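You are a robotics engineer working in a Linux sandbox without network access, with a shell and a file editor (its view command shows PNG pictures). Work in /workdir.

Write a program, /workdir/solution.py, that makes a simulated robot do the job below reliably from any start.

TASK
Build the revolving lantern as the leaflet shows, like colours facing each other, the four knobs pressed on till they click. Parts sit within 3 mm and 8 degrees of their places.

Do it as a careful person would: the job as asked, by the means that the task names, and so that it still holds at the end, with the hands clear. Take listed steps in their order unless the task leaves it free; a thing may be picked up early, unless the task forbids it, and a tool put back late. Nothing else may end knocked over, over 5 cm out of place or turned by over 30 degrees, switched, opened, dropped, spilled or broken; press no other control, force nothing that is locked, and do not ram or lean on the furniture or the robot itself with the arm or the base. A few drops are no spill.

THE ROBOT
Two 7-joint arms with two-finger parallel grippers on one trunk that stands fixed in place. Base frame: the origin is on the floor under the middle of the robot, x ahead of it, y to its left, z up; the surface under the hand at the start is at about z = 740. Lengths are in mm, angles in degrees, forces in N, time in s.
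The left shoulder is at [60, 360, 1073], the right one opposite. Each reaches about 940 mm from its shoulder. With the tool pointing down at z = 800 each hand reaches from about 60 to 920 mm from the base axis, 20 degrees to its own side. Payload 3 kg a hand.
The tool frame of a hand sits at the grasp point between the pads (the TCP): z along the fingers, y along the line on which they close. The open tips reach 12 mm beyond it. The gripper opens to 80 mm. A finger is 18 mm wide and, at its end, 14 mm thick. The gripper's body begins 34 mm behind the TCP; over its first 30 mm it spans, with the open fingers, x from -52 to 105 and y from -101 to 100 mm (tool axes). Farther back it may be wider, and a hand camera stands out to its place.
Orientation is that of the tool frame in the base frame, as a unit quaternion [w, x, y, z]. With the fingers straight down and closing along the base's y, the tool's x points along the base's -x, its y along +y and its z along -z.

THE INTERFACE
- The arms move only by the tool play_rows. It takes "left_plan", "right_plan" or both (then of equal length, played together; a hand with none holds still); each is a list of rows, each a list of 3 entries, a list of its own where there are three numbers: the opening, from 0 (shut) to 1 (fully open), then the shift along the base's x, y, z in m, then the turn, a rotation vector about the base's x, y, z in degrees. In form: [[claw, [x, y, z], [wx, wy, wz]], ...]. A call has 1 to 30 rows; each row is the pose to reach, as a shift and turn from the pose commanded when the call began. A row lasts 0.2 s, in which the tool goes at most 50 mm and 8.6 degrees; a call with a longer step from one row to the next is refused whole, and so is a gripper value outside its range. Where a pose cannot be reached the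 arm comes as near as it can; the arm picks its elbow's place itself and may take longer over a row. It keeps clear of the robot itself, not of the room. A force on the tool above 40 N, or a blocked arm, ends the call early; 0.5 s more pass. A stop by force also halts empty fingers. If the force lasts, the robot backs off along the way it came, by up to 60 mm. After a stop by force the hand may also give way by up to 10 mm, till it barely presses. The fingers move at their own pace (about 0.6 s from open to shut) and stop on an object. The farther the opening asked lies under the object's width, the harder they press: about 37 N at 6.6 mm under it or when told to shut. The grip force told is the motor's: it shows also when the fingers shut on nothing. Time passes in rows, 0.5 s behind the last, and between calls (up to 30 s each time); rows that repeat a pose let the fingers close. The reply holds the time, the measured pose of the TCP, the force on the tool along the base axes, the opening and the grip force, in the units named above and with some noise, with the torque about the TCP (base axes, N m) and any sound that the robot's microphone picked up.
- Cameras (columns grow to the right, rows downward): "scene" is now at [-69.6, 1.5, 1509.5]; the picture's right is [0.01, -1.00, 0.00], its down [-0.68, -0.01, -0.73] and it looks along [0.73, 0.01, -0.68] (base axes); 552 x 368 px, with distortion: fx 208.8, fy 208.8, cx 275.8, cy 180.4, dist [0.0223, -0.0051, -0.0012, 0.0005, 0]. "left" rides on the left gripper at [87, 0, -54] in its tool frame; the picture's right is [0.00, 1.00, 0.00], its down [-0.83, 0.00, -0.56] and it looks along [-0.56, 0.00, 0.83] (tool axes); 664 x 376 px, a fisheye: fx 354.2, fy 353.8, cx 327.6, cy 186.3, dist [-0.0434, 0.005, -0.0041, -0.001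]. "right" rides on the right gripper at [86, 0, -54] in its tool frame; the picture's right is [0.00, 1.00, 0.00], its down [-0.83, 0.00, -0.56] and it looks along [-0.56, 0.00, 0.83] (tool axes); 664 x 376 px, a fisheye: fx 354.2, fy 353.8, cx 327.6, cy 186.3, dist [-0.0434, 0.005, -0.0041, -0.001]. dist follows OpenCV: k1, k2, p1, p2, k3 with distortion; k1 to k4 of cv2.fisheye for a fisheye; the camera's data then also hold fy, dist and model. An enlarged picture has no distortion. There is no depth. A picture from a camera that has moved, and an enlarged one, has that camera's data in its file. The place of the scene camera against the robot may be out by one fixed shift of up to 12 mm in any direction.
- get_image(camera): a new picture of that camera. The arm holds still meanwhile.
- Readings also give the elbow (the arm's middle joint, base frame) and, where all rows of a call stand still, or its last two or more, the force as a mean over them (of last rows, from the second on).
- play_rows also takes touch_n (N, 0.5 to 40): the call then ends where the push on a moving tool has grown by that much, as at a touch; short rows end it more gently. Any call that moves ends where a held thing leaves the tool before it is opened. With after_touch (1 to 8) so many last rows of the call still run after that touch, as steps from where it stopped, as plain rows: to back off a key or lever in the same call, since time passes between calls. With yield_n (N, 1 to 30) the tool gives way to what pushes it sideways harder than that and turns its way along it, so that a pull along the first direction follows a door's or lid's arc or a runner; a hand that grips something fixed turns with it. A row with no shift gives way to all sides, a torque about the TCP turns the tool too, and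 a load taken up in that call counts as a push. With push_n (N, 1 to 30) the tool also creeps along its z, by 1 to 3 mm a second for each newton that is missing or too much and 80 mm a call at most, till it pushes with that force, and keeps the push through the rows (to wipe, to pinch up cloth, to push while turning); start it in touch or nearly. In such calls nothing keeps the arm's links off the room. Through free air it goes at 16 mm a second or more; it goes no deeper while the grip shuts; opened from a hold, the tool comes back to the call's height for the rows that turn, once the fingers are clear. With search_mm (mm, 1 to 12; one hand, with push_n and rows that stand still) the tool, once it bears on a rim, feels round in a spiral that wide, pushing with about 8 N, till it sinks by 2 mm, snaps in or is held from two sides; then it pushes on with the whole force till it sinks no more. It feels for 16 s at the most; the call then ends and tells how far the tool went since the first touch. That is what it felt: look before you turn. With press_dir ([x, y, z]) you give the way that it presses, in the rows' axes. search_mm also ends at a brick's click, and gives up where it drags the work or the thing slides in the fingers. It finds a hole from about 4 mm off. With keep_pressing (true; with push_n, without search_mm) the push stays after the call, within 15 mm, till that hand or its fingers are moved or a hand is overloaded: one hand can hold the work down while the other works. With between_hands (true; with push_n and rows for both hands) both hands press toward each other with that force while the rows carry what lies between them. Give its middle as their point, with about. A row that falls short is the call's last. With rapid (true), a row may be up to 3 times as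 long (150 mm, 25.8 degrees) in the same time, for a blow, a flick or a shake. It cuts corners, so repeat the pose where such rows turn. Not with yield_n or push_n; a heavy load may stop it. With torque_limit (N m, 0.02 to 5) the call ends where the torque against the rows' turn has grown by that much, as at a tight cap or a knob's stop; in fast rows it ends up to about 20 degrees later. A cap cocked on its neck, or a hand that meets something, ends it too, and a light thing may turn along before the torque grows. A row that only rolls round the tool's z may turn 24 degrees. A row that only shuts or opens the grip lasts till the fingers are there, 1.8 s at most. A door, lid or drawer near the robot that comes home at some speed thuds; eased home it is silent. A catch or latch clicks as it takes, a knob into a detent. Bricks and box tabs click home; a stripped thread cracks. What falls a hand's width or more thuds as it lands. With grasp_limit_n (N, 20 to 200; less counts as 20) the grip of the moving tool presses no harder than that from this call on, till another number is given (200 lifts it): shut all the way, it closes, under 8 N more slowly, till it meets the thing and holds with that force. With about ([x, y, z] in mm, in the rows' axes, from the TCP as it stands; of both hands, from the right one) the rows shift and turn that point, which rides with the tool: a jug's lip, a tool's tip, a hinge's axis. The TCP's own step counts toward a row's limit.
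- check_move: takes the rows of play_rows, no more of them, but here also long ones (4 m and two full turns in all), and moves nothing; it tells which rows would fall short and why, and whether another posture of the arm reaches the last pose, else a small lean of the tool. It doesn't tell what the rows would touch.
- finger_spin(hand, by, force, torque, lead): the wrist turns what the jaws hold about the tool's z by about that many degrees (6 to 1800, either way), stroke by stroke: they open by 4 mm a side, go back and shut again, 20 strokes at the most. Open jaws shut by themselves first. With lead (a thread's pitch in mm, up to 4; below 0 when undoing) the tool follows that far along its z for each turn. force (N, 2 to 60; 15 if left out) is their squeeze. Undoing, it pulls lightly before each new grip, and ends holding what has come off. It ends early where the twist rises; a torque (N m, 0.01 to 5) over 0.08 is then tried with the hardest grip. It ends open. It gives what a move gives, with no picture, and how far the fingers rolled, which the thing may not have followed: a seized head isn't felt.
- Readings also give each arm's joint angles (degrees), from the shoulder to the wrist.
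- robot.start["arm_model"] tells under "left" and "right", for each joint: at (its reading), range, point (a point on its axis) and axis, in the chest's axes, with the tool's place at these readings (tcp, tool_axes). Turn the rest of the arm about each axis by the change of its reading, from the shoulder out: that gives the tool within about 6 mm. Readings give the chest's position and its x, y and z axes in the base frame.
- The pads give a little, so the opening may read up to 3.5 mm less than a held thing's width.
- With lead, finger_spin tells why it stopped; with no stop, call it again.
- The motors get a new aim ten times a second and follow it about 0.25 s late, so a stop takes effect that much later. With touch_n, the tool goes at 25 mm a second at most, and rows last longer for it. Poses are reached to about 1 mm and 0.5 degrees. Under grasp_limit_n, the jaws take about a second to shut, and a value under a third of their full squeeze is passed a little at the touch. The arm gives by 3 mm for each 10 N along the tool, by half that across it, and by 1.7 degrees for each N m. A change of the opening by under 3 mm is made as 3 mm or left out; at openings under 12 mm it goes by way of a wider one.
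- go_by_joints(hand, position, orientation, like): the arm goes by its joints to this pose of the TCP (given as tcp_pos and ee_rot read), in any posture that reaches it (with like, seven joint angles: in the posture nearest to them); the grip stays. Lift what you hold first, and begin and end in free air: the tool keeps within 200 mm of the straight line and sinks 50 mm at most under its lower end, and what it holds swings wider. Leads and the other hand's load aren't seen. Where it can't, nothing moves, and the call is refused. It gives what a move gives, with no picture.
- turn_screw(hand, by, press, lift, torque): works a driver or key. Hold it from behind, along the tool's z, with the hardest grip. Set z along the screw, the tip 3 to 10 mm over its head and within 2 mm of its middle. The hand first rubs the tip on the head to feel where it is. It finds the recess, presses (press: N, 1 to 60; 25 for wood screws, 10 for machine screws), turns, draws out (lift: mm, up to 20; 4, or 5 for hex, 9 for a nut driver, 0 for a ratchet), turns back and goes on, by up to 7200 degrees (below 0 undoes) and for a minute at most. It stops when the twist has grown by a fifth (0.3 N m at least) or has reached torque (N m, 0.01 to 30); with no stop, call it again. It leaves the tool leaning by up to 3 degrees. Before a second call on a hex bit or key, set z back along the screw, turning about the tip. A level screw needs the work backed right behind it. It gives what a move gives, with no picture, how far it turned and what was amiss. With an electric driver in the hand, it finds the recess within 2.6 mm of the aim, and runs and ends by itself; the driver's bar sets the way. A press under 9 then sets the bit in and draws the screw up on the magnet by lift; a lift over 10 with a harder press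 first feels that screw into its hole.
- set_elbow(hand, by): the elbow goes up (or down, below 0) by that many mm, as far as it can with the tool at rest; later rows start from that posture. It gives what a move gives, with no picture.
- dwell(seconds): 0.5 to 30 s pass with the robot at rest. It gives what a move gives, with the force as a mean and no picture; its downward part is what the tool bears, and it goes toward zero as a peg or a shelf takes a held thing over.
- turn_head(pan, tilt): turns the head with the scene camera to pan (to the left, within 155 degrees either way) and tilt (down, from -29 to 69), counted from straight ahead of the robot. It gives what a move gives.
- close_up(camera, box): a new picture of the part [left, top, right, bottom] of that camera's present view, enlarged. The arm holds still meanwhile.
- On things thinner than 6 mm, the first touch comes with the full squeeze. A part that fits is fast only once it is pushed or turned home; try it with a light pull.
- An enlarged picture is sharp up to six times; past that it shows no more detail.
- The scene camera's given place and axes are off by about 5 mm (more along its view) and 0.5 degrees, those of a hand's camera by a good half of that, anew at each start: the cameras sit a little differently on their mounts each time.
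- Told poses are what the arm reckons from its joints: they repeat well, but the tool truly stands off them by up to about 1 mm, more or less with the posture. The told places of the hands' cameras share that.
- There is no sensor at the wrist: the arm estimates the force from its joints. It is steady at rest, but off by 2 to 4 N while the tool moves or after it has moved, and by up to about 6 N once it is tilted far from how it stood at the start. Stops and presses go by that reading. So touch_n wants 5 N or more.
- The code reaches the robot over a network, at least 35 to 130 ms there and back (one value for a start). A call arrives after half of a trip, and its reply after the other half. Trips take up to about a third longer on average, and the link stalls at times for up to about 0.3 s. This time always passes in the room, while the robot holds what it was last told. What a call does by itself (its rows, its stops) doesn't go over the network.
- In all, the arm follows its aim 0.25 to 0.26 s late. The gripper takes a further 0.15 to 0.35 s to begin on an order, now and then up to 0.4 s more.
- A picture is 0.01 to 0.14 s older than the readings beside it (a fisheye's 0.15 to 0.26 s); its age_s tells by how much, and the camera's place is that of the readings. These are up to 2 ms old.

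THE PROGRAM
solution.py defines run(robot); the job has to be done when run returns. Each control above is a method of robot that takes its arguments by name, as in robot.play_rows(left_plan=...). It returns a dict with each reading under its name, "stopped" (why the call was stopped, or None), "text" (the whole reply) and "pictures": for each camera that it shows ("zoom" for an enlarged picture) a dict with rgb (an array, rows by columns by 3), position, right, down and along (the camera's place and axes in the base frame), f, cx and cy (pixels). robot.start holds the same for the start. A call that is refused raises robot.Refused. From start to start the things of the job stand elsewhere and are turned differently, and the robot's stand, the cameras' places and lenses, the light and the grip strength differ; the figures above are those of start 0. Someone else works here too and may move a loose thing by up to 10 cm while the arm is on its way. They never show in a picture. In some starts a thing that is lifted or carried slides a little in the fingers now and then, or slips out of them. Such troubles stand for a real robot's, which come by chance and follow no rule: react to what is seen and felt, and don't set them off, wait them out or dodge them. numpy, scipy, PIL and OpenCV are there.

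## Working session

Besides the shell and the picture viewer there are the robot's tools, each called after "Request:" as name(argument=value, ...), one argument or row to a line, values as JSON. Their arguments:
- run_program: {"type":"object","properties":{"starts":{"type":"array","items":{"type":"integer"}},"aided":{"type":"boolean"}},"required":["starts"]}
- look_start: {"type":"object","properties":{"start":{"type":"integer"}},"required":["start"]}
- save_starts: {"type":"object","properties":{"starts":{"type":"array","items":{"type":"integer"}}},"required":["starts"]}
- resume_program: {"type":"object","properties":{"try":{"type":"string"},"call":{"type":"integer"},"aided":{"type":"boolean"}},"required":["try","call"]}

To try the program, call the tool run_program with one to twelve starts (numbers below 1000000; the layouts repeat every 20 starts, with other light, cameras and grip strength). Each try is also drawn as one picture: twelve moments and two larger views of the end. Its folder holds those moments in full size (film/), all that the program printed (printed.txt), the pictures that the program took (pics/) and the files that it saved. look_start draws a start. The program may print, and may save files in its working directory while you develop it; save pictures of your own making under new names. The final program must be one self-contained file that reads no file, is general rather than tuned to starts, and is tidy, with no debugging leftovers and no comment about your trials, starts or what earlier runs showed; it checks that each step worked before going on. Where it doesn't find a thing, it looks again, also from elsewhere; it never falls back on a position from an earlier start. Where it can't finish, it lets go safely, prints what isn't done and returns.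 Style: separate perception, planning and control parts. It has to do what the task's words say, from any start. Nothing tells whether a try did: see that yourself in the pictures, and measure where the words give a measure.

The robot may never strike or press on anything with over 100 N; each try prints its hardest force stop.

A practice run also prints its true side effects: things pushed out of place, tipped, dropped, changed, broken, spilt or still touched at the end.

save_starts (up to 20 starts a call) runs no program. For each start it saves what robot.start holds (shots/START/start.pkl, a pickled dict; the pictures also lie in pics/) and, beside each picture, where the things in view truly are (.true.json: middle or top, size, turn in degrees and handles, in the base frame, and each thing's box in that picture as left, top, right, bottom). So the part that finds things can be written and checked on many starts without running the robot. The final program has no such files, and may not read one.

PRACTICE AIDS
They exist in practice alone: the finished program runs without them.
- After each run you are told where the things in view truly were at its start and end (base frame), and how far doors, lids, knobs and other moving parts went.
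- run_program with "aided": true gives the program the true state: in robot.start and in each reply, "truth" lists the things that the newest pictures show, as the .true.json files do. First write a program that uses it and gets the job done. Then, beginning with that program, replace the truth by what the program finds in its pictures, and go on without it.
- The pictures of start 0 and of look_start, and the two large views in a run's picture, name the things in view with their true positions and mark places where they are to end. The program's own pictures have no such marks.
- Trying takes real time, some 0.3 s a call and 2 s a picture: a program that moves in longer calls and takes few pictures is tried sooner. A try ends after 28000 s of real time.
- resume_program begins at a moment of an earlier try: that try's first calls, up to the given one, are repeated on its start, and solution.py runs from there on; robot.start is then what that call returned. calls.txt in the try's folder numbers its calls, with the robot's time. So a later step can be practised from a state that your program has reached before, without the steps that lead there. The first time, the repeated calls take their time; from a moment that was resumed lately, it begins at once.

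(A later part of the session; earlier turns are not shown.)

```bash
cd /workdir && cat src/a_geometry.py src/b_parts.py
```

```text
import copy
import itertools
from dataclasses import dataclass, field

import cv2
import numpy as np
from scipy import ndimage, optimize
from scipy.spatial.transform import Rotation

# =============================================================================
# Geometry: poses are 4 x 4 matrices, lengths in mm, angles in degrees
# =============================================================================

UP = np.array([0.0, 0.0, 1.0])


def turn(vector):
    return Rotation.from_rotvec(vector, degrees=True).as_matrix()


def turn_between(start, end):
    """The rotation vector, in base axes, that takes one pose's axes to the other's."""
    return Rotation.from_matrix(end[:3, :3] @ start[:3, :3].T).as_rotvec(degrees=True)


def pose(position=(0, 0, 0), yaw=0.0, axes=None):
    matrix = np.eye(4)
    matrix[:3, :3] = turn([0, 0, yaw]) if axes is None else axes
    matrix[:3, 3] = position
    return matrix


def inverse(matrix):
    return pose(-matrix[:3, 3] @ matrix[:3, :3], axes=matrix[:3, :3].T)


def moved(matrix, points):
    return np.asarray(points, float) @ matrix[:3, :3].T + matrix[:3, 3]


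def shifted(matrix, shift):
    return pose(matrix[:3, 3] + shift, axes=matrix[:3, :3])


def raised(matrix, height):
    return shifted(matrix, height * UP)


def lengthwise(matrix, length):
    return shifted(matrix, length * matrix[:3, 2])


def small_motion(twist):
    return pose(twist[:3], axes=turn(twist[3:]))


def offset_between(start, end):
    return np.r_[end[:3, 3] - start[:3, 3], turn_between(start, end)]


def angle_between(start, end):
    return float(np.linalg.norm(turn_between(start, end)))


def blend(start, end, share):
    return pose(start[:3, 3] + share * (end[:3, 3] - start[:3, 3]),
                axes=turn(share * turn_between(start, end)) @ start[:3, :3])


def yaw_of(matrix):
    return np.degrees(np.arctan2(matrix[1, 0], matrix[0, 0]))


def tilt_of(matrix):
    return np.degrees(np.arccos(np.clip(matrix[2, 2], -1, 1)))


def wrapped(angle, period=360.0):
    return (angle + period / 2) % period - period / 2


def unit(vectors):
    return vectors / np.maximum(np.linalg.norm(vectors, axis=-1, keepdims=True), 1e-9)


def distance(first, second):
    return float(np.linalg.norm(first[:3, 3] - second[:3, 3]))


def tool_axes(yaw, pitch=0.0):
    """Fingers down, closing level; with pitch they lean toward `yaw`, away from the camera's side."""
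    return turn([0, 0, yaw]) @ turn([0, -pitch, 0]) @ np.diag([-1.0, 1.0, -1.0])


class Mesh:
    """Triangles with a material each, and the edges between them."""

    def __init__(self, *pieces):
        self.pieces = pieces
        corners, triangles, materials = [], [], []
        for rings, material in pieces:
            count, sides = rings.shape[:2]
            index = sum(map(len, corners)) + np.arange(count * sides).reshape(count, sides)
            after = np.roll(index, -1, axis=1)
            faces = np.concatenate([np.stack([index[:-1], after[:-1], after[1:]], -1),
                                    np.stack([index[:-1], after[1:], index[1:]], -1)]).reshape(-1, 3)
            corners.append(rings.reshape(-1, 3))
            triangles.append(faces)
            materials += [material] * len(faces)
        self.corners = np.concatenate(corners)
        triangles = np.concatenate(triangles)
        a, b, c = self.corners[triangles].transpose(1, 0, 2)
        normals = np.cross(b - a, c - a)
        real = np.linalg.norm(normals, axis=1) > 1e-6
        self.triangles, self.normals = triangles[real], unit(normals[real])
        self.materials = np.array(materials)[real]
        self.edges, self.edge_faces = self._edges()
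        self.centre = (self.corners.min(0) + self.corners.max(0)) / 2
        self.radius = np.linalg.norm(self.corners - self.centre, axis=1).max()

    def _edges(self):
        faces_of = {}
        for face, triangle in enumerate(self.triangles):
            for i, j in itertools.combinations(sorted(triangle), 2):
                faces_of.setdefault((i, j), []).append(face)
        bent = [(edge, (faces[0], faces[-1])) for edge, faces in faces_of.items()
                if len(faces) == 1 or self.normals[faces[0]] @ self.normals[faces[1]] < 0.9999]
        return np.array([edge for edge, _ in bent]), np.array([faces for _, faces in bent])


def joined(bodies):
    """One mesh made of several (mesh, pose)."""
    return Mesh(*[(moved(at, rings), material) for mesh, at in bodies for rings, material in mesh.pieces])


def lathe(profile, material, at=(0, 0, 0), sides=24):
    """A turned piece; the (radius, height) profile runs upward along the outer side."""
    angles = np.arange(sides) * 2 * np.pi / sides
    rings = [np.c_[r * np.cos(angles), r * np.sin(angles), np.full(sides, z)] for r, z in profile]
    return np.array(rings) + at, material


def square_lathe(profile, material, at=(0, 0, 0)):
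    rings = [[(h, -h, z), (h, h, z), (-h, h, z), (-h, -h, z)] for h, z in profile]
    return np.array(rings, float) + at, material


def block(low, high, material):
    low, high = np.array(low, float), np.array(high, float)
    rings, _ = square_lathe([(0, -1), (1, -1), (1, 1), (0, 1)], material)
    return rings * (high - low) / 2 + (high + low) / 2, material


# =============================================================================
# The kit: shapes of the parts, and where the leaflet puts them on the base
# =============================================================================

GREEN, RED, WOOD, BRASS, WHITE, STEEL, BLACK, BROWN, YELLOW, DARK = range(10)
MATERIAL_COLOURS = [(0.39, 0.50, 0.43), (0.46, 0.15, 0.14), (0.55, 0.45, 0.26), (0.38, 0.31, 0.10),
                    (0.62, 0.62, 0.60), (0.45, 0.45, 0.45), (0.12, 0.12, 0.12), (0.36, 0.25, 0.15),
                    (0.68, 0.57, 0.18), (0.14, 0.11, 0.09)]

TABLE_Z = 740.0
CORNERS = ((1, 1), (1, -1), (-1, 1), (-1, -1))
BASE_HALF, BASE_FLOOR = 90.0, 22.0
ROD_OFFSET, ROD_TOP = 65.0, 167.0
RING_OFFSET, RING_TOP, BOSS_TOP, SOCKET_TOP = 36.0, 29.0, 36.0, 27.0
POST_LENGTH, PANEL_SIZE, TOP_PLATE, SPINDLE_LENGTH = 124.0, 116.0, 8.5, 93.0
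POST_RACK_FLOOR, PANEL_RACK_FLOOR, PANEL_SLOTS = 12.0, 10.0, (-72, -24, 24, 72)


def ring(outer, inner, top, at, bore):
    """A brass ring on the base; its walls mirror the red floor."""
    return [lathe([(outer, BASE_FLOOR), (outer, top)], RED, at), lathe([(outer, top), (inner, top)], BRASS, at),
            lathe([(inner, top), (inner, BASE_FLOOR)], bore, at)]


def base_mesh():
    slab = [(0, 1.2), (87.6, 1.2), (89.2, 2), (89.9, 3.6), (89.9, 19.4), (89.2, 21.2), (87.4, 22), (0, 22)]
    pieces = [square_lathe(slab, RED)] + ring(11, 7.7, BOSS_TOP, (0, 0, 0), DARK)
    for side in (1, -1):
        pieces += ring(22, 20, RING_TOP, (0, side * RING_OFFSET, 0), RED)
    for i, j in CORNERS:
        at = (i * ROD_OFFSET, j * ROD_OFFSET, 0)
        wall = [(13.6, BASE_FLOOR), (13.6, SOCKET_TOP), (11.6, SOCKET_TOP), (10.8, SOCKET_TOP - 1), (10.8, BASE_FLOOR)]
        rod = [(3, BASE_FLOOR), (3, ROD_TOP - 1.5), (1.7, ROD_TOP), (0, ROD_TOP)]
        pieces += [square_lathe(wall, RED, at), lathe(rod, STEEL, at, 12)]
    return Mesh(*pieces)


def post_mesh():
    ribs = [block((6.1 * i - 3.9, 6.1 * j - 3.9, 0), (6.1 * i + 3.9, 6.1 * j + 3.9, POST_LENGTH), WOOD)
            for i, j in CORNERS]
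    bore = lathe([(0, -0.05), (3.45, -0.05), (3.45, POST_LENGTH + 0.05), (0, POST_LENGTH + 0.05)], DARK, sides=12)
    return Mesh(*ribs, block((-5.5, -5.5, 0), (5.5, 5.5, POST_LENGTH), WOOD), bore)


def panel_mesh(*colour):
    """A panel, with its coloured field where the colour is given."""
    half = PANEL_SIZE / 2
    return Mesh(block((-half, -1.5, 0), (half, 1.5, PANEL_SIZE), WOOD),
                *[block((-50, -1.55, half - 50), (50, 1.55, half + 50), material) for material in colour])


def top_mesh():
    frame = square_lathe([(52, 0), (77.8, 0), (77.8, TOP_PLATE), (52, TOP_PLATE), (52, 0)], RED)
    legs = [block((-6.8, y - 7.8, TOP_PLATE), (6.8, y + 7.8, 29), RED) for y in (63.6, -63.6)]
    holes = [lathe([(4, TOP_PLATE + 0.05), (0, TOP_PLATE + 0.05)], DARK, (i * ROD_OFFSET, j * ROD_OFFSET, 0), 16)
             for i, j in CORNERS]
    return Mesh(frame, block((-6.8, -71.4, 28.6), (6.8, 71.4, 43.5), RED), *legs, *holes)


def wheel_mesh():
    """The drum, its vanes as a disc of no sure colour, and the hub."""
    return Mesh(lathe([(0, 0), (43.2, 0), (43.2, 38), (41.2, 38)], WHITE, sides=32),
                lathe([(41.2, 38), (41.2, 37), (0, 37)], STEEL, sides=32),
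                lathe([(7.1, 37), (7.1, 59), (5, 62), (0, 62)], YELLOW, sides=16))


def finger_mesh(width):
    """The fingers in the tool frame, a little oversize, for telling what they hide."""
    pieces = []
    for side in (1, -1):
        for inner, outer, low, high in ((0, 15.5, -7, 12.5), (7, 27, -36, -6)):
            y = sorted([side * (width / 2 + inner), side * (width / 2 + outer)])
            pieces.append(block((-10, y[0], low), (10, y[1], high), BLACK))
    return Mesh(*pieces)


HAND = Mesh(block((-23, -104, -126), (23, 104, -34), BLACK), block((-52, -17, -80), (-19, 17, -42), BLACK),
            block((76, -13, -78), (108, 13, -44), BLACK), block((19, -6, -96), (80, 6, -70), BLACK),
            lathe([(0, -260), (48, -260), (48, -104), (0, -104)], BLACK, sides=12))


@dataclass(eq=False)
class Kind:
    """A sort of part. Its frame stands upright with the origin in the middle of its underside."""
    name: str
    mesh: Mesh
    period: float = 0.0       # the turn about its axis after which it is the same; 0 for a round part
    width: float = 0.0        # across the jaws
    grips: tuple = ()         # places of the TCP in the part's frame, the best first
    pitches: tuple = ()       # leans of the tool, the best first
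    entry: float = 0.0        # how far above its seat it first meets the lantern
    grip_yaw: float = 0.0
    squeeze: float = 200.0

    @property
    def height(self):
        return self.mesh.corners[:, 2].max()

    @property
    def stands(self):
        """Whether it can be picked up and stood on the table."""
        return self.width > 4

    @property
    def opening(self):
        return max(self.width + 10, 16)


BASE = Kind("base", base_mesh(), 180, 22, ((0, 0, 37),), (0, 8, 15), grip_yaw=90)
LIGHT = Kind("tea light", Mesh(lathe([(0, 0), (18.1, 0), (18.1, 19), (0, 19)], WHITE),
                               lathe([(3, 19), (4.2, 24.3), (1, 33.5), (0, 33.5)], BRASS, sides=12)),
             width=36, grips=((0, 0, 22),), pitches=(4, 8, 0, 15), entry=7, squeeze=25)
SPINDLE = Kind("spindle", Mesh(lathe([(0, 0), (7, 0), (7, 29), (0, 29)], BRASS),
                               lathe([(2.2, 29), (2.2, 87), (0.7, 93), (0, 93)], STEEL, sides=12)),
               width=4.4, grips=((0, 0, 80), (0, 0, 86)), pitches=(15, 20, 8, 25, 0, 30, 35, 40, 45), entry=14)
WHEEL = Kind("shadow wheel", wheel_mesh(), width=14, grips=((0, 0, 56),), pitches=(0, 8, 15, 22), entry=15)
POST = Kind("post", post_mesh(), 90, 20, ((0, 0, 117),), (20, 25, 15, 30, 10, 35, 40, 0, 45, -25, -35, -45), entry=145)
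PANEL, RED_PANEL, YELLOW_PANEL = (
    Kind(name, panel_mesh(*colour), 180, 3, ((0, 0, 106), (-20, 0, 106)),
         (15, 20, 10, 25, 30, 0, 35, -15, -25), entry=119)
    for name, *colour in (("panel",), ("red panel", RED), ("yellow panel", YELLOW)))
TOP = Kind("top", top_mesh(), 180, 13.6, ((0, 0, 39),), (0, 10, 20, 30, -10, -20), entry=21, grip_yaw=90)
KNOB = Kind("knob", Mesh(lathe([(0, 0), (8.5, 0), (8.5, 17.2), (4, 23), (0, 23)], BRASS)),
            width=17, grips=((0, 0, 18),), pitches=(0, 10, 20, -15, 27, -28), entry=12.5)
POST_RACK = Kind("post rack", Mesh(block((-25, -138, 0), (25, 138, POST_RACK_FLOOR), BROWN),
                                   lathe([(11.5, 12), (11.5, 22), (8.5, 22), (8.5, 12)], BROWN, (0, -108, 0))), 360)
PANEL_RACK = Kind("panel rack", Mesh(block((-45, -95, 0), (45, 95, PANEL_RACK_FLOOR), BROWN), *[
    block((-45, slot + y - 2.5, PANEL_RACK_FLOOR), (45, slot + y + 2.5, 33), BROWN)
    for slot in PANEL_SLOTS for y in (4.7, -4.7)]), 180)
LEAFLET = Kind("leaflet", Mesh(*[block((9.4 * k, -230, 17.6 * k), (9.4 * k + 10, 230, 17.6 * k + 17.6), WHITE)
                                 for k in range(15)]), 360)
LEAFLET_FOOT = Mesh(block((0, -214, 0), (1, 214, 40), WHITE), block((-30, -214, 0), (0, 214, 0.1), GREEN))

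RACK_CONTENTS = {
    POST_RACK: [(SPINDLE, pose((0, -108, POST_RACK_FLOOR)))]
    + [(POST, pose((0, y, POST_RACK_FLOOR))) for y in (-54, 0, 54, 108)],
    PANEL_RACK: [(PANEL, pose((0, y, PANEL_RACK_FLOOR))) for y in PANEL_SLOTS]}

WHEEL_SEAT = 67.5
LIFTS = {SPINDLE: 25, POST: 70, RED_PANEL: 40, YELLOW_PANEL: 40}


def corner_seats(height):
    return [pose((i * ROD_OFFSET, j * ROD_OFFSET, height)) for i, j in CORNERS]


# The leaflet's steps in their order; the base's y runs through its rings.
STEPS = (
    [(LIGHT, pose((0, side * RING_OFFSET, BASE_FLOOR))) for side in (-1, 1)]
    + [(SPINDLE, pose((0, 0, BASE_FLOOR))), (WHEEL, pose((0, 0, WHEEL_SEAT)))]
    + [(POST, seat) for seat in corner_seats(BASE_FLOOR)]
    + [(RED_PANEL, pose((side * ROD_OFFSET, 0, SOCKET_TOP), 90)) for side in (1, -1)]
    + [(YELLOW_PANEL, pose((0, side * ROD_OFFSET, SOCKET_TOP))) for side in (1, -1)]
    + [(TOP, pose((0, 0, BASE_FLOOR + POST_LENGTH)))]
    + [(KNOB, seat) for seat in corner_seats(BASE_FLOOR + POST_LENGTH + TOP_PLATE)])


@dataclass(eq=False)
class Thing:
    """A thing, with the pose where it was last known to be."""
    kind: Kind
    at: np.ndarray = field(default_factory=pose)
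    lost: bool = False
    held: bool = False
    rack: object = None       # the rack that it stands in
    misses: int = 0           # how often it was not where it was believed to be

    @property
    def body(self):
        return self.kind.mesh, self.at


class Bench:
    """What is believed to stand where. The poses of the built parts are kept in the base's frame."""

    def __init__(self):
        self.base, self.built = Thing(BASE), []
        self.fixtures = [Thing(kind) for kind in (POST_RACK, PANEL_RACK, LEAFLET)]
        self.loose = [Thing(kind) for kind in (TOP, WHEEL, LIGHT, LIGHT, KNOB, KNOB, KNOB, KNOB)]
        self.loose += [Thing(kind, at, rack=rack)
                       for rack in self.fixtures for kind, at in RACK_CONTENTS.get(rack.kind, [])]

    def on_table(self):
        """The things that stand on the table by themselves, the large ones first."""
        things = self.fixtures + [part for part in self.loose if not (part.rack or part.held)]
        return [self.base] + sorted(things, key=lambda thing: (thing.kind is LEAFLET) - thing.kind.mesh.radius)

    def missing(self):
        return [thing for thing in self.on_table() if thing.lost]

    def laden(self, thing):
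        """The mesh of a thing together with the parts that stand on it."""
        riders = [part.body for part in self.built] if thing is self.base else [
            (part.kind.mesh, inverse(thing.at) @ part.at) for part in self.loose if part.rack is thing and not part.held]
        return joined([(thing.kind.mesh, pose())] + riders) if riders else thing.kind.mesh

    def relocate(self, thing, at):
        for part in self.loose:
            if part.rack is thing:
                part.at = at @ inverse(thing.at) @ part.at
        thing.at, thing.lost = at, False

    def imagine(self, site=None, gone=(), new=(), built=()):
        """The bench as it would be after some changes."""
        other = copy.copy(self)
        other.base = self.base if site is None else Thing(BASE, site)
        other.loose = [part for part in self.loose if part not in gone] + list(new)
        other.built = self.built + list(built)
        return other

    def lantern(self, without=None):
        return [self.base.body] + [(part.kind.mesh, self.base.at @ part.at) for part in self.built if part is not without]

    def surroundings(self, without=None):
        return [thing.body for thing in self.fixtures + self.loose if thing is not without and not thing.held]

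    def bodies(self, without=None):
        return self.lantern(without) + self.surroundings(without)
```

```bash
cd /workdir && cat src/c_vision.py src/d_survey.py
```

```text
# =============================================================================
# Perception: pictures, and fitting the parts' shapes to the edges in them
# =============================================================================

def tones(rgb):
    """Two hue features and a faint brightness feature of balanced colours."""
    total = rgb.sum(-1) + 0.08
    return np.stack([(rgb[..., 0] - rgb[..., 1]) / total, (rgb[..., 1] - rgb[..., 2]) / total,
                     0.06 * np.log(total)], -1)


MATERIAL_TONES = tones(np.array(MATERIAL_COLOURS))


class View:
    """An enlarged picture with balanced colours.

    `camera` has the axes right, down and along; `tool` is the hand that carried it; `blinds` are the hands in view.
    """

    def __init__(self, picture, gains):
        self.rgb = np.asarray(picture["rgb"], np.float32)[..., :3] * np.asarray(gains, np.float32) / 255
        self.told = camera_pose(picture)
        self.camera = self.told
        self.focal, self.centre = picture["f"], np.array([picture["cx"], picture["cy"]])
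        self.size = np.array(self.rgb.shape[1::-1])
        self.tool, self.blinds = None, []

    @property
    def eye(self):
        return self.camera[:3, 3]

    def project(self, points):
        local = moved(inverse(self.camera), points)
        return self.centre + self.focal * local[..., :2] / np.maximum(local[..., 2:], 1.0)

    def depth(self, points):
        return (points - self.eye) @ self.camera[:3, 2]

    def rays(self, pixels):
        flat = (np.asarray(pixels, float) - self.centre) / self.focal
        return np.concatenate([flat, np.ones_like(flat[..., :1])], -1) @ self.camera[:3, :3].T

    def on_level(self, pixels, height):
        rays = self.rays(pixels)
        return self.eye + rays * (height - self.eye[2]) / np.minimum(rays[..., 2:], -1e-3)

    def shows(self, points, margin=0.0):
        pixels = self.project(points)
        return np.all((pixels >= margin) & (pixels <= self.size - 1 - margin), -1) & (self.depth(points) > 10)

    def colours(self, pixels):
        flat = np.asarray(pixels, np.float32).reshape(len(pixels), -1, 2)
        colours = cv2.remap(self.rgb, flat, None, cv2.INTER_LINEAR, borderMode=cv2.BORDER_REPLICATE)
        return colours.reshape(np.shape(pixels)[:-1] + (3,))


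def camera_pose(picture):
    axes = np.array([picture["right"], picture["down"], picture["along"]], float).T
    return pose(picture["position"], axes=Rotation.from_matrix(axes).as_matrix())


class Sight:
    """Casts rays from a view into a list of (mesh, pose)."""

    def __init__(self, view, bodies):
        self.view = view
        corners = np.concatenate([moved(at, mesh.corners)[mesh.triangles] for mesh, at in bodies])
        normals = np.concatenate([mesh.normals @ at[:3, :3].T for mesh, at in bodies])
        materials = np.concatenate([mesh.materials for mesh, _ in bodies])
        owners = np.concatenate([np.full(len(mesh.triangles), k) for k, (mesh, _) in enumerate(bodies)])
        pixels = view.project(corners)
        offsets = np.einsum("ij,ij->i", corners[:, 0] - view.eye, normals)
        keep = ((offsets < 0) & (view.depth(corners).max(1) > 5)
                & np.all((pixels.max(1) >= 0) & (pixels.min(1) <= view.size), -1))
        spokes = unit(corners[keep] - view.eye)
        self.walls = np.cross(spokes, np.roll(spokes, -1, axis=1)).transpose(1, 2, 0).astype(np.float32)
        self.offsets, self.normals = offsets[keep], normals[keep]
        self.materials, self.owners = materials[keep], owners[keep]

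    def cast(self, pixels):
        """Depth, material, normal and body of what each pixel shows; the table where nothing is hit."""
        rays = self.view.rays(pixels)
        count = len(rays)
        depth, material = np.full(count, 1e6), np.full(count, GREEN)
        normal, owner = np.tile(UP, (count, 1)), np.full(count, -1)
        ray, face = np.nonzero(np.all(rays.astype(np.float32) @ self.walls <= 0, axis=0))
        reach = self.offsets[face] / np.minimum(np.einsum("ij,ij->i", rays[ray], self.normals[face]), -1e-9)
        order = np.argsort(-reach)
        ray, face = ray[order], face[order]
        depth[ray], material[ray] = reach[order], self.materials[face]
        normal[ray], owner[ray] = self.normals[face], self.owners[face]
        return depth, material, normal, owner


class Outline:
    """Points on the edges of a mesh that a view should show, each with the change of tone across it."""

    def __init__(self, view, mesh, at, others=(), count=450):
        self.view = view
        edge, share = self._spread(view, mesh, at, count)
        ends = mesh.corners[mesh.edges[edge]]
        local = ends[:, 0] + share[:, None] * (ends[:, 1] - ends[:, 0])
        points = moved(at, local)
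        pixels = view.project(points)
        along = unit(view.project(moved(at, local + 0.1 * unit(ends[:, 1] - ends[:, 0]))) - pixels)
        across = np.c_[-along[:, 1], along[:, 0]]
        sight = Sight(view, [(mesh, at), *others, *view.blinds])
        _, near_material, near_normal, near_owner = sight.cast(pixels - 1.2 * across)
        _, far_material, far_normal, far_owner = sight.cast(pixels + 1.2 * across)
        visible = (sight.cast(pixels)[0] > view.depth(points) - 1.0) & ((near_owner == 0) | (far_owner == 0))
        for side in (-7, 7):
            visible &= sight.cast(pixels + side * across)[1] != BLACK
        contrast = MATERIAL_TONES[far_material] - MATERIAL_TONES[near_material]
        coloured = (np.linalg.norm(contrast, axis=1) > 0.07) & (near_material != STEEL) & (far_material != STEEL)
        shaded = (near_material != far_material) | (np.einsum("ij,ij->i", near_normal, far_normal) < 0.7)
        keep = visible & (coloured | shaded) & view.shows(points, 6)
        self.edge, self.share = edge[keep], share[keep]
        self.local, self.pixels = local[keep], pixels[keep]
        self.along, self.across = along[keep], across[keep]
        self.contrast, self.coloured = contrast[keep], coloured[keep]
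        self.points = points[keep]
        self.scale = view.focal / view.depth(self.points)

    @staticmethod
    def _spread(view, mesh, at, count):
        """Evenly spaced places on the silhouette and on the sharp edges that face the camera."""
        ends = mesh.corners[mesh.edges]
        normals = mesh.normals[mesh.edge_faces]
        facing = np.einsum("ikj,ij->ik", normals, moved(inverse(at), view.eye) - ends[:, 0]) > 0
        sharp = np.einsum("ij,ij->i", normals[:, 0], normals[:, 1]) < 0.7
        sharp |= mesh.edge_faces[:, 0] == mesh.edge_faces[:, 1]
        chosen = np.flatnonzero((facing[:, 0] != facing[:, 1]) | (sharp & facing[:, 0]))
        pixels = np.clip(view.project(moved(at, ends[chosen])), -view.size, 2 * view.size)
        lengths = np.linalg.norm(pixels[:, 1] - pixels[:, 0], axis=1) + 1e-6
        marks = np.cumsum(lengths)
        places = np.arange(2.0, marks[-1], max(3.0, marks[-1] / (2 * count)))
        which = np.searchsorted(marks, places)
        return chosen[which], 1 - (marks[which] - places) / lengths[which]

    def __len__(self):
        return len(self.pixels)

    def scan(self, reach):
        """Measures, out to `reach` mm across every point, how much the picture looks like its edge."""
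        half = int(np.clip(reach * self.scale.max(), 4, 160)) + 4
        self.offsets = np.arange(-half, half + 1.0)
        self.reach = np.clip(reach * self.scale, 3, half - 4)
        grid = (self.pixels[:, None, None] + self.offsets[:, None, None] * self.across[:, None, None]
                + np.arange(-2.0, 3)[:, None] * self.along[:, None, None])
        colours = self.view.colours(grid).mean(2)
        change = ndimage.gaussian_filter1d(tones(colours), 1.3, axis=1, order=1) * 4.5
        size = np.linalg.norm(self.contrast, axis=1)[:, None]
        by_hue = np.einsum("ijk,ik->ij", change, unit(self.contrast)) / np.maximum(size, 0.07)
        by_shade = np.linalg.norm(change * [1, 1, 3], axis=2) / 0.1
        self.response = np.where(self.coloured[:, None], by_hue, by_shade).clip(0)
        self.slope = np.linalg.norm(ndimage.gaussian_filter1d(colours, 1.0, axis=1, order=1), axis=2)
        return self

    def matches(self):
        """Where each edge was found, in pixels, and how far that is to be trusted."""
        rows = np.arange(len(self))
        peak = self.response >= ndimage.maximum_filter1d(self.response, 3, axis=1)
        away = np.abs(self.offsets) / self.reach[:, None]
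        merit = np.where(peak & (away <= 1), np.minimum(self.response, 0.8) * (1 - 0.6 * away), 0)
        best = merit.argmax(1).clip(2, len(self.offsets) - 3)
        trust = np.where(merit.max(1) > 0, np.clip((self.response[rows, best] - 0.2) / 0.3, 0, 1), 0)
        best = best - 1 + self.slope[rows[:, None], best[:, None] + [-1, 0, 1]].argmax(1)
        before, here, after = (self.slope[rows, best + step] for step in (-1, 0, 1))
        finer = np.clip(0.5 * (after - before) / np.maximum(2 * here - before - after, 1e-6), -0.7, 0.7)
        found = self.pixels + (self.offsets[best] + finer)[:, None] * self.across
        return found, trust * np.where(self.coloured, 1.0, 0.4)

    def misses(self, at, found):
        return np.einsum("ij,ij->i", found - self.view.project(moved(at, self.local)), self.across)

    def levers(self, frame):
        """How many pixels each edge moves per mm and degree that the mesh moves in `frame`."""
        view = self.view
        slant = np.einsum("ij,ij->i", self.across, (self.pixels - view.centre) / view.focal)
        push = self.scale[:, None] * np.c_[self.across, -slant] @ view.camera[:3, :3].T
        moment = np.radians(np.cross(self.points - frame[:3, 3], push))
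        return np.c_[push @ frame[:3, :3], moment @ frame[:3, :3]]


def firm_weights(outline, misses, trust, tolerance):
    """Least-squares weights that ignore edges found farther off than about `tolerance` mm."""
    limit = np.maximum(tolerance * outline.scale, 1.0)
    noise = np.hypot(0.5, 0.05 * outline.scale)
    return trust / (1 + (misses / limit) ** 2) ** 2 / noise ** 2 * min(1.0, 40 / len(outline))


@dataclass
class Fit:
    at: np.ndarray
    support: float
    covariance: np.ndarray


def best_twist(outlines, frame, spread, generator):
    """Searches the motions within `spread` for the one that lays the most edges on strong responses."""
    levers = [outline.levers(frame) for outline in outlines]
    centres, width = np.zeros((1, 6)), spread.copy()
    for _ in range(5):
        twists = np.concatenate([centres, centres[generator.integers(len(centres), size=700)]
                                 + generator.normal(size=(700, 6)) * width])
        scores = -0.004 * np.sum((twists / spread) ** 2, axis=1)
        for outline, lever in zip(outlines, levers):
            blur = max(0.3 * np.median(np.linalg.norm(lever * width, axis=1)), 0.6)
            weight = np.where(outline.coloured, 1.0, 0.3)
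            merit = ndimage.maximum_filter1d(np.minimum(outline.response, 0.7), 2 * int(blur) + 1, axis=1)
            merit = ndimage.gaussian_filter1d(merit, blur / 2, axis=1) * (weight / weight.sum())[:, None]
            columns = np.rint(twists @ lever.T - outline.offsets[0]).astype(int).clip(0, len(outline.offsets) - 1)
            scores += merit[np.arange(len(outline)), columns].sum(1) / len(outlines)
        centres, width = twists[np.argsort(-scores)[:25]], width * 0.5
    return centres[0]


def fit_pose(views, mesh, guess, spread, frame=None, others=()):
    """Fits a mesh to the views. `spread` tells how far it may have moved along and about `frame`'s axes."""
    frame = pose(guess[:3, 3]) if frame is None else frame
    spread = np.maximum(np.array(spread, float), 1e-3)
    leeway = max(spread[:3].max(), np.radians(spread[3:].max()) * mesh.radius)
    twist, information, support = np.zeros(6), np.diag(spread ** -2.0), 0.0
    generator = np.random.default_rng(0)

    def placed():
        return frame @ small_motion(twist) @ inverse(frame) @ guess

    def scanned(reach):
        outlines = [Outline(view, mesh, placed(), others) for view in views]
        return [outline.scan(reach) for outline in outlines if len(outline) >= 12]

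    share = 1.0
    while share == 1.0 or share * leeway > 1.5:
        outlines = scanned(3 * leeway * share)
        if not outlines:
            return Fit(guess, 0.0, np.diag(spread ** 2))
        twist += best_twist(outlines, frame @ small_motion(twist), spread * share, generator)
        share *= 0.3
    for reach in (1.6, 0.9, 0.6):
        outlines = scanned(reach)
        if not outlines:
            return Fit(guess, 0.0, np.diag(spread ** 2))
        matches = [outline.matches() for outline in outlines]
        levers = [outline.levers(frame @ small_motion(twist)) for outline in outlines]
        for _ in range(4):
            information, pull, agreed = np.diag(spread ** -2.0), -twist / spread ** 2, []
            for outline, (found, trust), lever in zip(outlines, matches, levers):
                misses = outline.misses(placed(), found)
                weights = firm_weights(outline, misses, trust, 0.4 * reach)
                information += lever.T @ (weights[:, None] * lever)
                pull += lever.T @ (weights * misses)
                close = np.abs(misses) < np.maximum(0.5 * outline.scale, 1.3)
                agreed.append((close & (trust > 0.1))[outline.coloured])
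            twist += np.linalg.solve(information, pull)
        agreed = np.concatenate(agreed)
        support = agreed.sum() / max(len(agreed), 20)
    return Fit(placed(), float(support), np.linalg.inv(information))


# =============================================================================
# Perception: finding things on the table by their colours and sizes
# =============================================================================

FAMILIES = ((GREEN,), (RED,), (WOOD, BRASS, BROWN, YELLOW), (WHITE, STEEL, BLACK, DARK))
FAMILY_OF = np.array([[material in family for family in FAMILIES].index(True) for material in range(DARK + 1)])


def table_gains(pictures):
    """The gains that give the table top, the commonest greenish colour in the pictures, its known colour."""
    colours = np.concatenate([np.asarray(picture["rgb"], float)[::4, ::4, :3].reshape(-1, 3) for picture in pictures])
    colours = colours[colours[:, 1] > np.maximum(colours[:, 0], 30)]
    greenness = (2 * colours[:, 1] - colours[:, 0] - colours[:, 2]) / colours.sum(1)
    typical = np.median(colours[greenness > np.median(greenness)], axis=0)
    hues = tones(colours / 255)[:, :2]
    for _ in range(3):
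        typical = np.median(colours[np.linalg.norm(hues - tones(typical / 255)[:2], axis=1) < 0.03], axis=0)
    return np.array(MATERIAL_COLOURS[GREEN]) / (typical / 255)


def family_shares(rgb):
    """How much each colour belongs to each family of materials."""
    apart = np.sum((tones(rgb)[..., None, :2] - MATERIAL_TONES[:, :2]) ** 2, axis=-1) / (2 * 0.03 ** 2)
    apart = np.stack([apart[..., list(family)].min(-1) for family in FAMILIES], -1)
    likely = np.exp(apart.min(-1, keepdims=True) - apart)
    return (likely / likely.sum(-1, keepdims=True)).astype(np.float32)


class Probes:
    """Points spread over the surface of a mesh as it rests on the table, and the corners of its hull."""

    def __init__(self, mesh, rest, count=260):
        generator = np.random.default_rng(0)
        corners = moved(rest, mesh.corners)
        triangles, normals = corners[mesh.triangles], mesh.normals @ rest[:3, :3].T
        areas = np.linalg.norm(np.cross(*(triangles[:, 1:] - triangles[:, :1]).transpose(1, 0, 2)), axis=1)
        areas = np.cumsum(areas * (normals[:, 2] > -0.5))
        faces = generator.permutation(np.searchsorted(areas, (np.arange(count) + 0.5) / count * areas[-1]))
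        self.points = np.einsum("ij,ijk->ik", generator.dirichlet((1, 1, 1), count), triangles[faces])
        self.normals, self.families = normals[faces], FAMILY_OF[mesh.materials[faces]]
        self.hull = corners[np.unique((corners @ generator.normal(size=(3, 60))).argmax(0))]


class Chart:
    """Pictures taken from one place, laid flat on the table top."""

    CELL, LOW, HIGH = 2.0, np.array([470.0, -600.0]), np.array([1230.0, 700.0])
    AROUND = np.array([(np.cos(a), np.sin(a)) for a in np.arange(12) * np.pi / 6]).T

    def __init__(self, views):
        self.views, self.eye, self.known = views, views[0].eye, []
        xs, ys = (np.arange(low, high, self.CELL) for low, high in zip(self.LOW, self.HIGH))
        grid = np.stack(np.meshgrid(xs, ys, [TABLE_Z], indexing="ij"), -1)[:, :, 0]
        rgb, self.open = np.zeros(grid.shape), np.zeros(grid.shape[:2], np.uint8)
        for view in views:
            shown = view.shows(grid)
            rgb[shown], self.open[shown] = view.colours(view.project(grid))[shown], 1
        self.shares = family_shares(rgb)
        self.layers = {}

    def cells(self, points):
        flat = self.eye[:2] + (points[..., :2] - self.eye[:2]) * (
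            (self.eye[2] - TABLE_Z) / np.maximum(self.eye[2] - points[..., 2:], 1.0))
        return (flat - self.LOW) / self.CELL

    def explain(self, mesh, at):
        """Takes what a known thing covers out of the search."""
        self.known.append((mesh, at))
        self.layers = {}
        for rings, _ in mesh.pieces:
            outline = cv2.convexHull(np.rint(self.cells(moved(at, rings))[..., ::-1]).astype(np.int32).reshape(-1, 2))
            cv2.fillConvexPoly(self.open, outline, 0)
            cv2.polylines(self.open, [outline], True, 0, 4)

    def _evidence(self, blur):
        """One layer for each family, and a last one for anything but table."""
        if blur not in self.layers:
            anything = 1 - self.shares[..., :1]
            layers = np.concatenate([1 - anything, (anything + self.shares[..., 1:]) / 2, anything], -1)
            layers[self.open == 0] = (0.4, 0.4, 0.4, 0.4, 0.0)
            layers = cv2.GaussianBlur(layers, (0, 0), blur / self.CELL)
            self.layers[blur] = np.pad(layers, ((1, 1), (1, 1), (0, 0)))
        return self.layers[blur]

    def _scores(self, evidence, probes, places, count):
        """For places (x, y, yaw): the share of the mesh that shows its colours, less what spills over its outline."""
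        def read(cells, layer):
            index = np.clip(np.rint(cells) + 1, 0, np.array(evidence.shape[:2]) - 1).astype(int)
            return evidence[index[..., 0], index[..., 1], layer]

        axes = turn(np.outer(places[:, 2], UP)).transpose(0, 2, 1)
        origins = np.c_[places[:, :2], np.full(len(places), TABLE_Z)][:, None]
        toward = unit(self.eye - origins) @ axes.transpose(0, 2, 1)
        weights = np.maximum(toward[:, 0] @ probes.normals[:count].T, 0)
        covered = read(self.cells(probes.points[:count] @ axes + origins), probes.families[:count])
        hull = self.cells(probes.hull @ axes + origins)
        rim = np.take_along_axis(hull, (hull @ self.AROUND).argmax(1)[..., None], 1) + self.AROUND.T * 7 / self.CELL
        rim = np.concatenate([rim, (rim + np.roll(rim, 1, axis=1)) / 2], 1)
        return np.sum(weights * covered, 1) / weights.sum(1) - 0.6 * read(rim, -1).mean(1)

    def search(self, mesh, low, high, rest=np.eye(4)):
        """The pose, between these bounds on (x, y, yaw), where the colours suit the mesh best, and its score."""
        probes, generator = Probes(mesh, rest), np.random.default_rng(0)
        step = np.clip(mesh.radius / 6, 5, 16)
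        width = np.array([step, step, np.degrees(1.5 * step / mesh.radius)])
        places = np.stack(np.meshgrid(*map(np.arange, low, np.add(high, 1e-3), width)), -1).reshape(-1, 3)
        scores = np.concatenate([self._scores(self._evidence(step / 3), probes, some, 60)
                                 for some in np.array_split(places, len(places) // 2000 + 1)])
        for kept in (80, 40, 20, 8):
            places, width = places[np.argsort(-scores)[:kept]], width / 2
            places = np.concatenate([places, places[generator.integers(len(places), size=300)]
                                     + generator.normal(size=(300, 3)) * width]).clip(low, high)
            scores = self._scores(self._evidence(max(width[0] / 2, 1.0)), probes, places, None)
        x, y, yaw = places[scores.argmax()]
        return pose((x, y, TABLE_Z), yaw) @ rest, float(scores.max())

    def find(self, mesh, low, high, rest=np.eye(4)):
        """Searches by colour in narrow ranges of yaw and lets the edges decide. Gives a Fit, or None."""
        cuts = np.linspace(low[2], high[2], max(int((high[2] - low[2]) / 20), 1) + 1)
        guesses = [self.search(mesh, (*low[:2], start), (*high[:2], end), rest) for start, end in zip(cuts, cuts[1:])]
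        least = max(0.5, max(score for _, score in guesses) - 0.15)
        spread = (6, 6, 0, 0, 0, 6 if high[2] > low[2] else 0)
        fits = [(fit_pose(self.views, mesh, at, spread, others=self.known), score)
                for at, score in guesses if score >= least]
        fit, score = max(fits, key=lambda pair: pair[0].support + pair[1], default=(None, 0))
        return fit if fit and fit.support > 0.28 and fit.support + score > 1.0 else None
```

```bash
cd /workdir && cat src/e_cameras.py src/g_control.py
```

```text
# =============================================================================
# Perception: the cameras, their errors, and the measurements the job asks for
# =============================================================================

def told_tool(reading, side):
    w, x, y, z = reading[side + "_ee_rot"]
    return pose(reading[side + "_tcp_pos"], axes=Rotation.from_quat([x, y, z, w]).as_matrix())


class Camera:
    """One of the robot's cameras; `error` leads from its told pose to its true one."""

    def __init__(self, robot, name):
        self.robot, self.name = robot, name
        self.lens = robot.start["pictures"][name]
        self.size = np.array(np.shape(self.lens["rgb"])[1::-1])
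        self.error, self.gains = np.eye(4), None

    def _close_ups(self, boxes):
        pictures = [self.robot.close_up(camera=self.name, box=np.ravel(box).tolist())["pictures"]["zoom"]
                    for box in boxes]
        if self.gains is None:
            self.gains = table_gains(pictures)
        views = [View(picture, self.gains) for picture in pictures]
        for view in views:
            view.camera = view.told @ self.error
        return views


class HeadCamera(Camera):
    PAN, TILT = 4, 42
    WORK_AREA = np.array([(x, y, z) for x, z in ((480, TABLE_Z), (1000, 900)) for y in (-430, 540)])

    def __init__(self, robot):
        super().__init__(robot, "scene")
        robot.turn_head(pan=self.PAN, tilt=self.TILT)
        view = View(robot.get_image(camera="scene")["pictures"]["scene"], (1, 1, 1))
        corners = view.project(self.WORK_AREA).clip(2, self.size - 2)
        (left, top), (right, bottom) = corners.min(0), corners.max(0)
        middle = (left + right) / 2
        self.boxes = [(left, top, middle + 2, bottom), (middle - 2, top, right, bottom)]

    def views(self):
        return self._close_ups(self.boxes)

    def calibrate(self, base_at):
        """Corrects the camera's pose by where the bare base seems to stand; tells whether that worked."""
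        views, (x, y), yaw = self.views(), base_at[:2, 3], yaw_of(base_at)
        seen = Chart(views).find(BASE.mesh, (x - 50, y - 50, yaw - 5), (x + 50, y + 50, yaw + 5))
        if not seen:
            return False
        camera = shifted(views[0].camera, base_at[:3, 3] - seen.at[:3, 3])
        for view in views:
            view.camera = camera
        fit = fit_pose(views, BASE.mesh, base_at, (4, 4, 8, 0.2, 0.2, 0.4), frame=camera)
        self.error = inverse(views[0].told) @ base_at @ inverse(fit.at) @ camera
        return True


class HandCamera(Camera):
    def __init__(self, robot, side):
        super().__init__(robot, side)
        self.mount = inverse(told_tool(robot.start, side)) @ camera_pose(self.lens)

    def view(self, tool, points, border=12.0):
        """An enlarged picture of these points, with `border` mm around them, from the hand as it stands."""
        local = moved(inverse(tool @ self.mount @ self.error), points)
        angles = np.arctan2(np.linalg.norm(local[:, :2], axis=1), local[:, 2]).clip(0, 1.2)
        radii = angles * np.polyval(np.r_[self.lens["dist"][::-1], 1], angles ** 2)
        pixels = (self.lens["cx"], self.lens["cy"]) + self.lens["f"] * radii[:, None] * unit(local[:, :2])
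        pad = border * self.lens["f"] / np.linalg.norm(local, axis=1).mean()
        low, high = (pixels.min(0) - pad).clip(0, self.size), (pixels.max(0) + pad).clip(0, self.size)
        half = np.minimum(max((high - low).max(), 60), self.size) / 2
        centre = np.clip((low + high) / 2, half, self.size - half)
        view, = self._close_ups([(centre - half, centre + half)])
        view.tool = view.told @ inverse(self.mount)
        return view

    def calibrate(self, views, fits):
        """Finds the camera's error from fits of the base in several views; gives the base's true pose, or None."""
        arm_noise = np.diag([0.35] * 3 + [0.05] * 3) ** 2
        whiteners = [np.linalg.cholesky(np.linalg.inv(fit.covariance + arm_noise)).T for fit in fits]

        def base_at(values):
            return pose(values[6:9], values[9])

        def misfits(values):
            seen = [view.camera @ inverse(view.told @ small_motion(values[:6])) @ base_at(values) for view in views]
            return np.concatenate([values[:3] / 3, values[3:6] / 0.4, [(values[8] - TABLE_Z) / 0.3]] + [
                whitener @ offset_between(at, fit.at) for whitener, at, fit in zip(whiteners, seen, fits)])

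        first = np.r_[np.zeros(6), fits[0].at[:3, 3], yaw_of(fits[0].at)]
        values = optimize.least_squares(misfits, first, loss="soft_l1", f_scale=2.0).x
        if np.abs(misfits(values)).max() > 7:
            return None
        self.error = small_motion(values[:6])
        return base_at(values)


SEARCH_LOW, SEARCH_HIGH = (505, -500), (1000, 600)


def search_for(chart, bench, thing):
    """The pose of a thing anywhere in the chart, or None."""
    if thing.kind is LEAFLET:
        at, score = chart.search(LEAFLET_FOOT, (860, -250, -30), (1160, 250, 30))
        return at if score > 0.4 else None
    mesh = bench.laden(thing)
    swing = thing.kind.period / 2 if mesh is thing.kind.mesh else 60
    yaw = yaw_of(thing.at)
    fit = chart.find(mesh, (*SEARCH_LOW, yaw - swing), (*SEARCH_HIGH, yaw + swing))
    return fit.at if fit else None


def find_lost(views, bench):
    """Finds what it can of the lost things: where they last stood, or else anywhere in the views."""
    chart = Chart(views)
    for blind in views[0].blinds:
        chart.explain(*blind)
    for thing in bench.on_table():
        if thing.lost and thing.kind is not LEAFLET:
            spread = (2, 2, 0, 0, 0, 1 if thing.kind.period else 0)
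            fit = fit_pose(views, bench.laden(thing), thing.at, spread, others=chart.known)
            if fit.support > 0.45:
                bench.relocate(thing, fit.at)
        if not thing.lost:
            chart.explain(bench.laden(thing), thing.at)
    for thing in bench.missing():
        at = search_for(chart, bench, thing)
        if at is not None:
            bench.relocate(thing, at)
            chart.explain(bench.laden(thing), at)


def fit_lantern(views, bench, spread):
    """Fits the base, with the posts and the top that are on it, as one body."""
    firm = [part for part in bench.built if part.kind in (POST, TOP)]
    others = bench.surroundings() + [(part.kind.mesh, bench.base.at @ part.at)
                                     for part in bench.built if part not in firm]
    mesh = joined([(BASE.mesh, pose())] + [part.body for part in firm])
    return fit_pose(views, mesh, bench.base.at, spread, frame=raised(bench.base.at, 80), others=others)


def anchor(view, bench):
    """Nudges a view's camera so that it shows the lantern just where that is believed to stand."""
    fit = fit_lantern([view], bench, (0.8, 0.8, 0.8, 0.12, 0.12, 0.12))
    if fit.support > 0.4:
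        view.camera = bench.base.at @ inverse(fit.at) @ view.camera
    return fit


def redness(view, bench, panel):
    """Of the panel's coloured field that the view shows: how much is red, and how many points that rests on."""
    field = np.array([(x, 0, z) for x in np.linspace(-42, 42, 15) for z in np.linspace(16, 100, 15)])
    points = moved(panel.at, field)
    pixels = view.project(points[view.shows(points, 3)])
    _, material, _, owner = Sight(view, [(RED_PANEL.mesh, panel.at), *bench.bodies(panel), *view.blinds]).cast(pixels)
    pixels = pixels[(owner == 0) & (material == RED)]
    if not len(pixels):
        return 0.5, 0
    _, red, yellow, _ = family_shares(view.colours(pixels)).sum(0)
    return red / max(red + yellow, 1e-6), len(pixels)


# =============================================================================
# Control: one arm's moves
# =============================================================================

class Setback(Exception):
    """A step did not work; it may be tried again."""


class Slip(Setback):
    """A part has left the fingers."""


def paced(path, step=36.0, swing=7.0):
    """Row poses along a path, starting and ending gently."""
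    costs = [max(distance(a, b) / step, angle_between(a, b) / swing, 1e-6) for a, b in zip(path, path[1:])]
    marks = np.r_[0, np.cumsum(costs)]
    count = int(np.ceil(marks[-1] + 1))
    speeds = np.ones(count)
    speeds[[0, -1]] = 0.5
    places = np.interp(np.cumsum(speeds) / speeds.sum() * marks[-1], marks, np.arange(len(path)))
    pairs = [(min(int(place), len(path) - 2), place) for place in places]
    return [blend(path[k], path[k + 1], place - k) for k, place in pairs]


class Arm:
    def __init__(self, robot, side):
        self.robot, self.side = robot, side
        self.model = ArmModel(robot.start, side)
        self.camera = HandCamera(robot, side)
        self.claw = 1.0
        self.part, self.hold = None, None     # what it carries, and that part's pose in the tool frame
        self._note(robot.start)

    def _note(self, reply):
        self.tool = told_tool(reply, self.side)
        self.width = reply[self.side + "_grip_width"]
        self.force = np.array(reply[self.side + "_force"], float)
        self.joints = np.array(reply[self.side + "_joint angles"], float)
        self.clicked = "click" in reply["text"]
        return reply["stopped"]

    def play(self, poses, **options):
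        """Runs one row for each pose; gives the reason why it stopped early, or None."""
        origin = self.tool
        while poses:
            batch = list(itertools.takewhile(lambda at: angle_between(origin, at) < 100, poses[:30]))
            rows = [[self.claw, ((at[:3, 3] - origin[:3, 3]) / 1000).tolist(), turn_between(origin, at).tolist()]
                    for at in batch]
            stopped = self._note(self.robot.play_rows(**{self.side + "_plan": rows}, **options))
            if self.part and ("left the tool" in (stopped or "") or self.width < 0.4 * self.part.kind.width):
                raise Slip(f"the {self.part.kind.name} slipped out of the {self.side} hand")
            if stopped:
                return stopped
            origin, poses = batch[-1], poses[len(batch):]
        return None

    def skin(self):
        carried = [moved(self.hold, mesh_skin(self.part.kind.mesh))] if self.part else []
        return np.concatenate([HAND_SKIN, finger_skin(max(self.width, 80 * self.claw)), *carried])

    def aloft(self, relief, tool):
        """The pose straight above `tool` where the hand and its load are at the cruising level."""
        points = moved(tool, self.skin())
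        return raised(tool, max(relief.climb(points), relief.lift(points, 6.0), 0))

    def travel(self, relief, target, rest=2):
        """Goes over everything on the table to a pose in free air."""
        rows = paced(plan_route(self.model, relief, self.tool, target, self.skin()))
        stopped = self.play(rows + [target] * rest)
        if stopped or distance(self.tool, target) > 8:
            raise Setback(f"the {self.side} hand did not get through: {stopped or 'out of reach'}")

    def glide(self, target, step=20.0, rest=1, **options):
        return self.play(paced([self.tool, target], step) + [target] * rest, **options)

    def settle(self, target, tolerance=0.25):
        """Brings the tool onto a nearby pose as exactly as its readings allow."""
        stopped = self.glide(target, step=12)
        for _ in range(3):
            if stopped or np.linalg.norm((target - self.tool)[:2, 3]) < tolerance:
                break
            stopped = self.play([shifted(self.tool, (target - self.tool)[:3, 3] * (1, 1, 0))] * 2)
        return stopped

    def lower(self, depth, careful=(), touch=7.0):
        """Goes straight down, slowly within the `careful` ranges of depth, and stops at a touch."""
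        depths = [0.0]
        while depths[-1] < depth:
            ahead = min([start for start, end in careful if end > depths[-1]], default=depth) - depths[-1]
            depths.append(min(depths[-1] + np.clip(ahead, 1.5, 20), depth))
        return self.play([raised(self.tool, -down) for down in depths[1:]], touch_n=touch)

    def descend(self, target):
        """Goes over a pose and feels its way down to it."""
        height = self.tool[2, 3] - target[2, 3]
        if self.glide(raised(target, height)) or self.lower(height):
            self.glide(raised(self.tool, 20))
            raise Setback(f"the {self.side} hand met something on its way down")

    def open(self, width):
        self.claw = min(width / 80, 1.0)
        self.play([self.tool])

    def shut(self, squeeze=200.0):
        self.claw = 0.0
        self.play([self.tool] * 2, grasp_limit_n=squeeze)

    def feels(self, width):
        return width - 3.8 < self.width < width + 2.5 and self.width > 1.0

    def blinds(self, own):
        """The hand and its load as they hide things from its own camera, or from another."""
        load = [(self.part.kind.mesh, self.tool @ self.hold)] if self.part else []
        return [(finger_mesh(self.width), self.tool)] + ([] if own else [(HAND, self.tool)]) + load
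```

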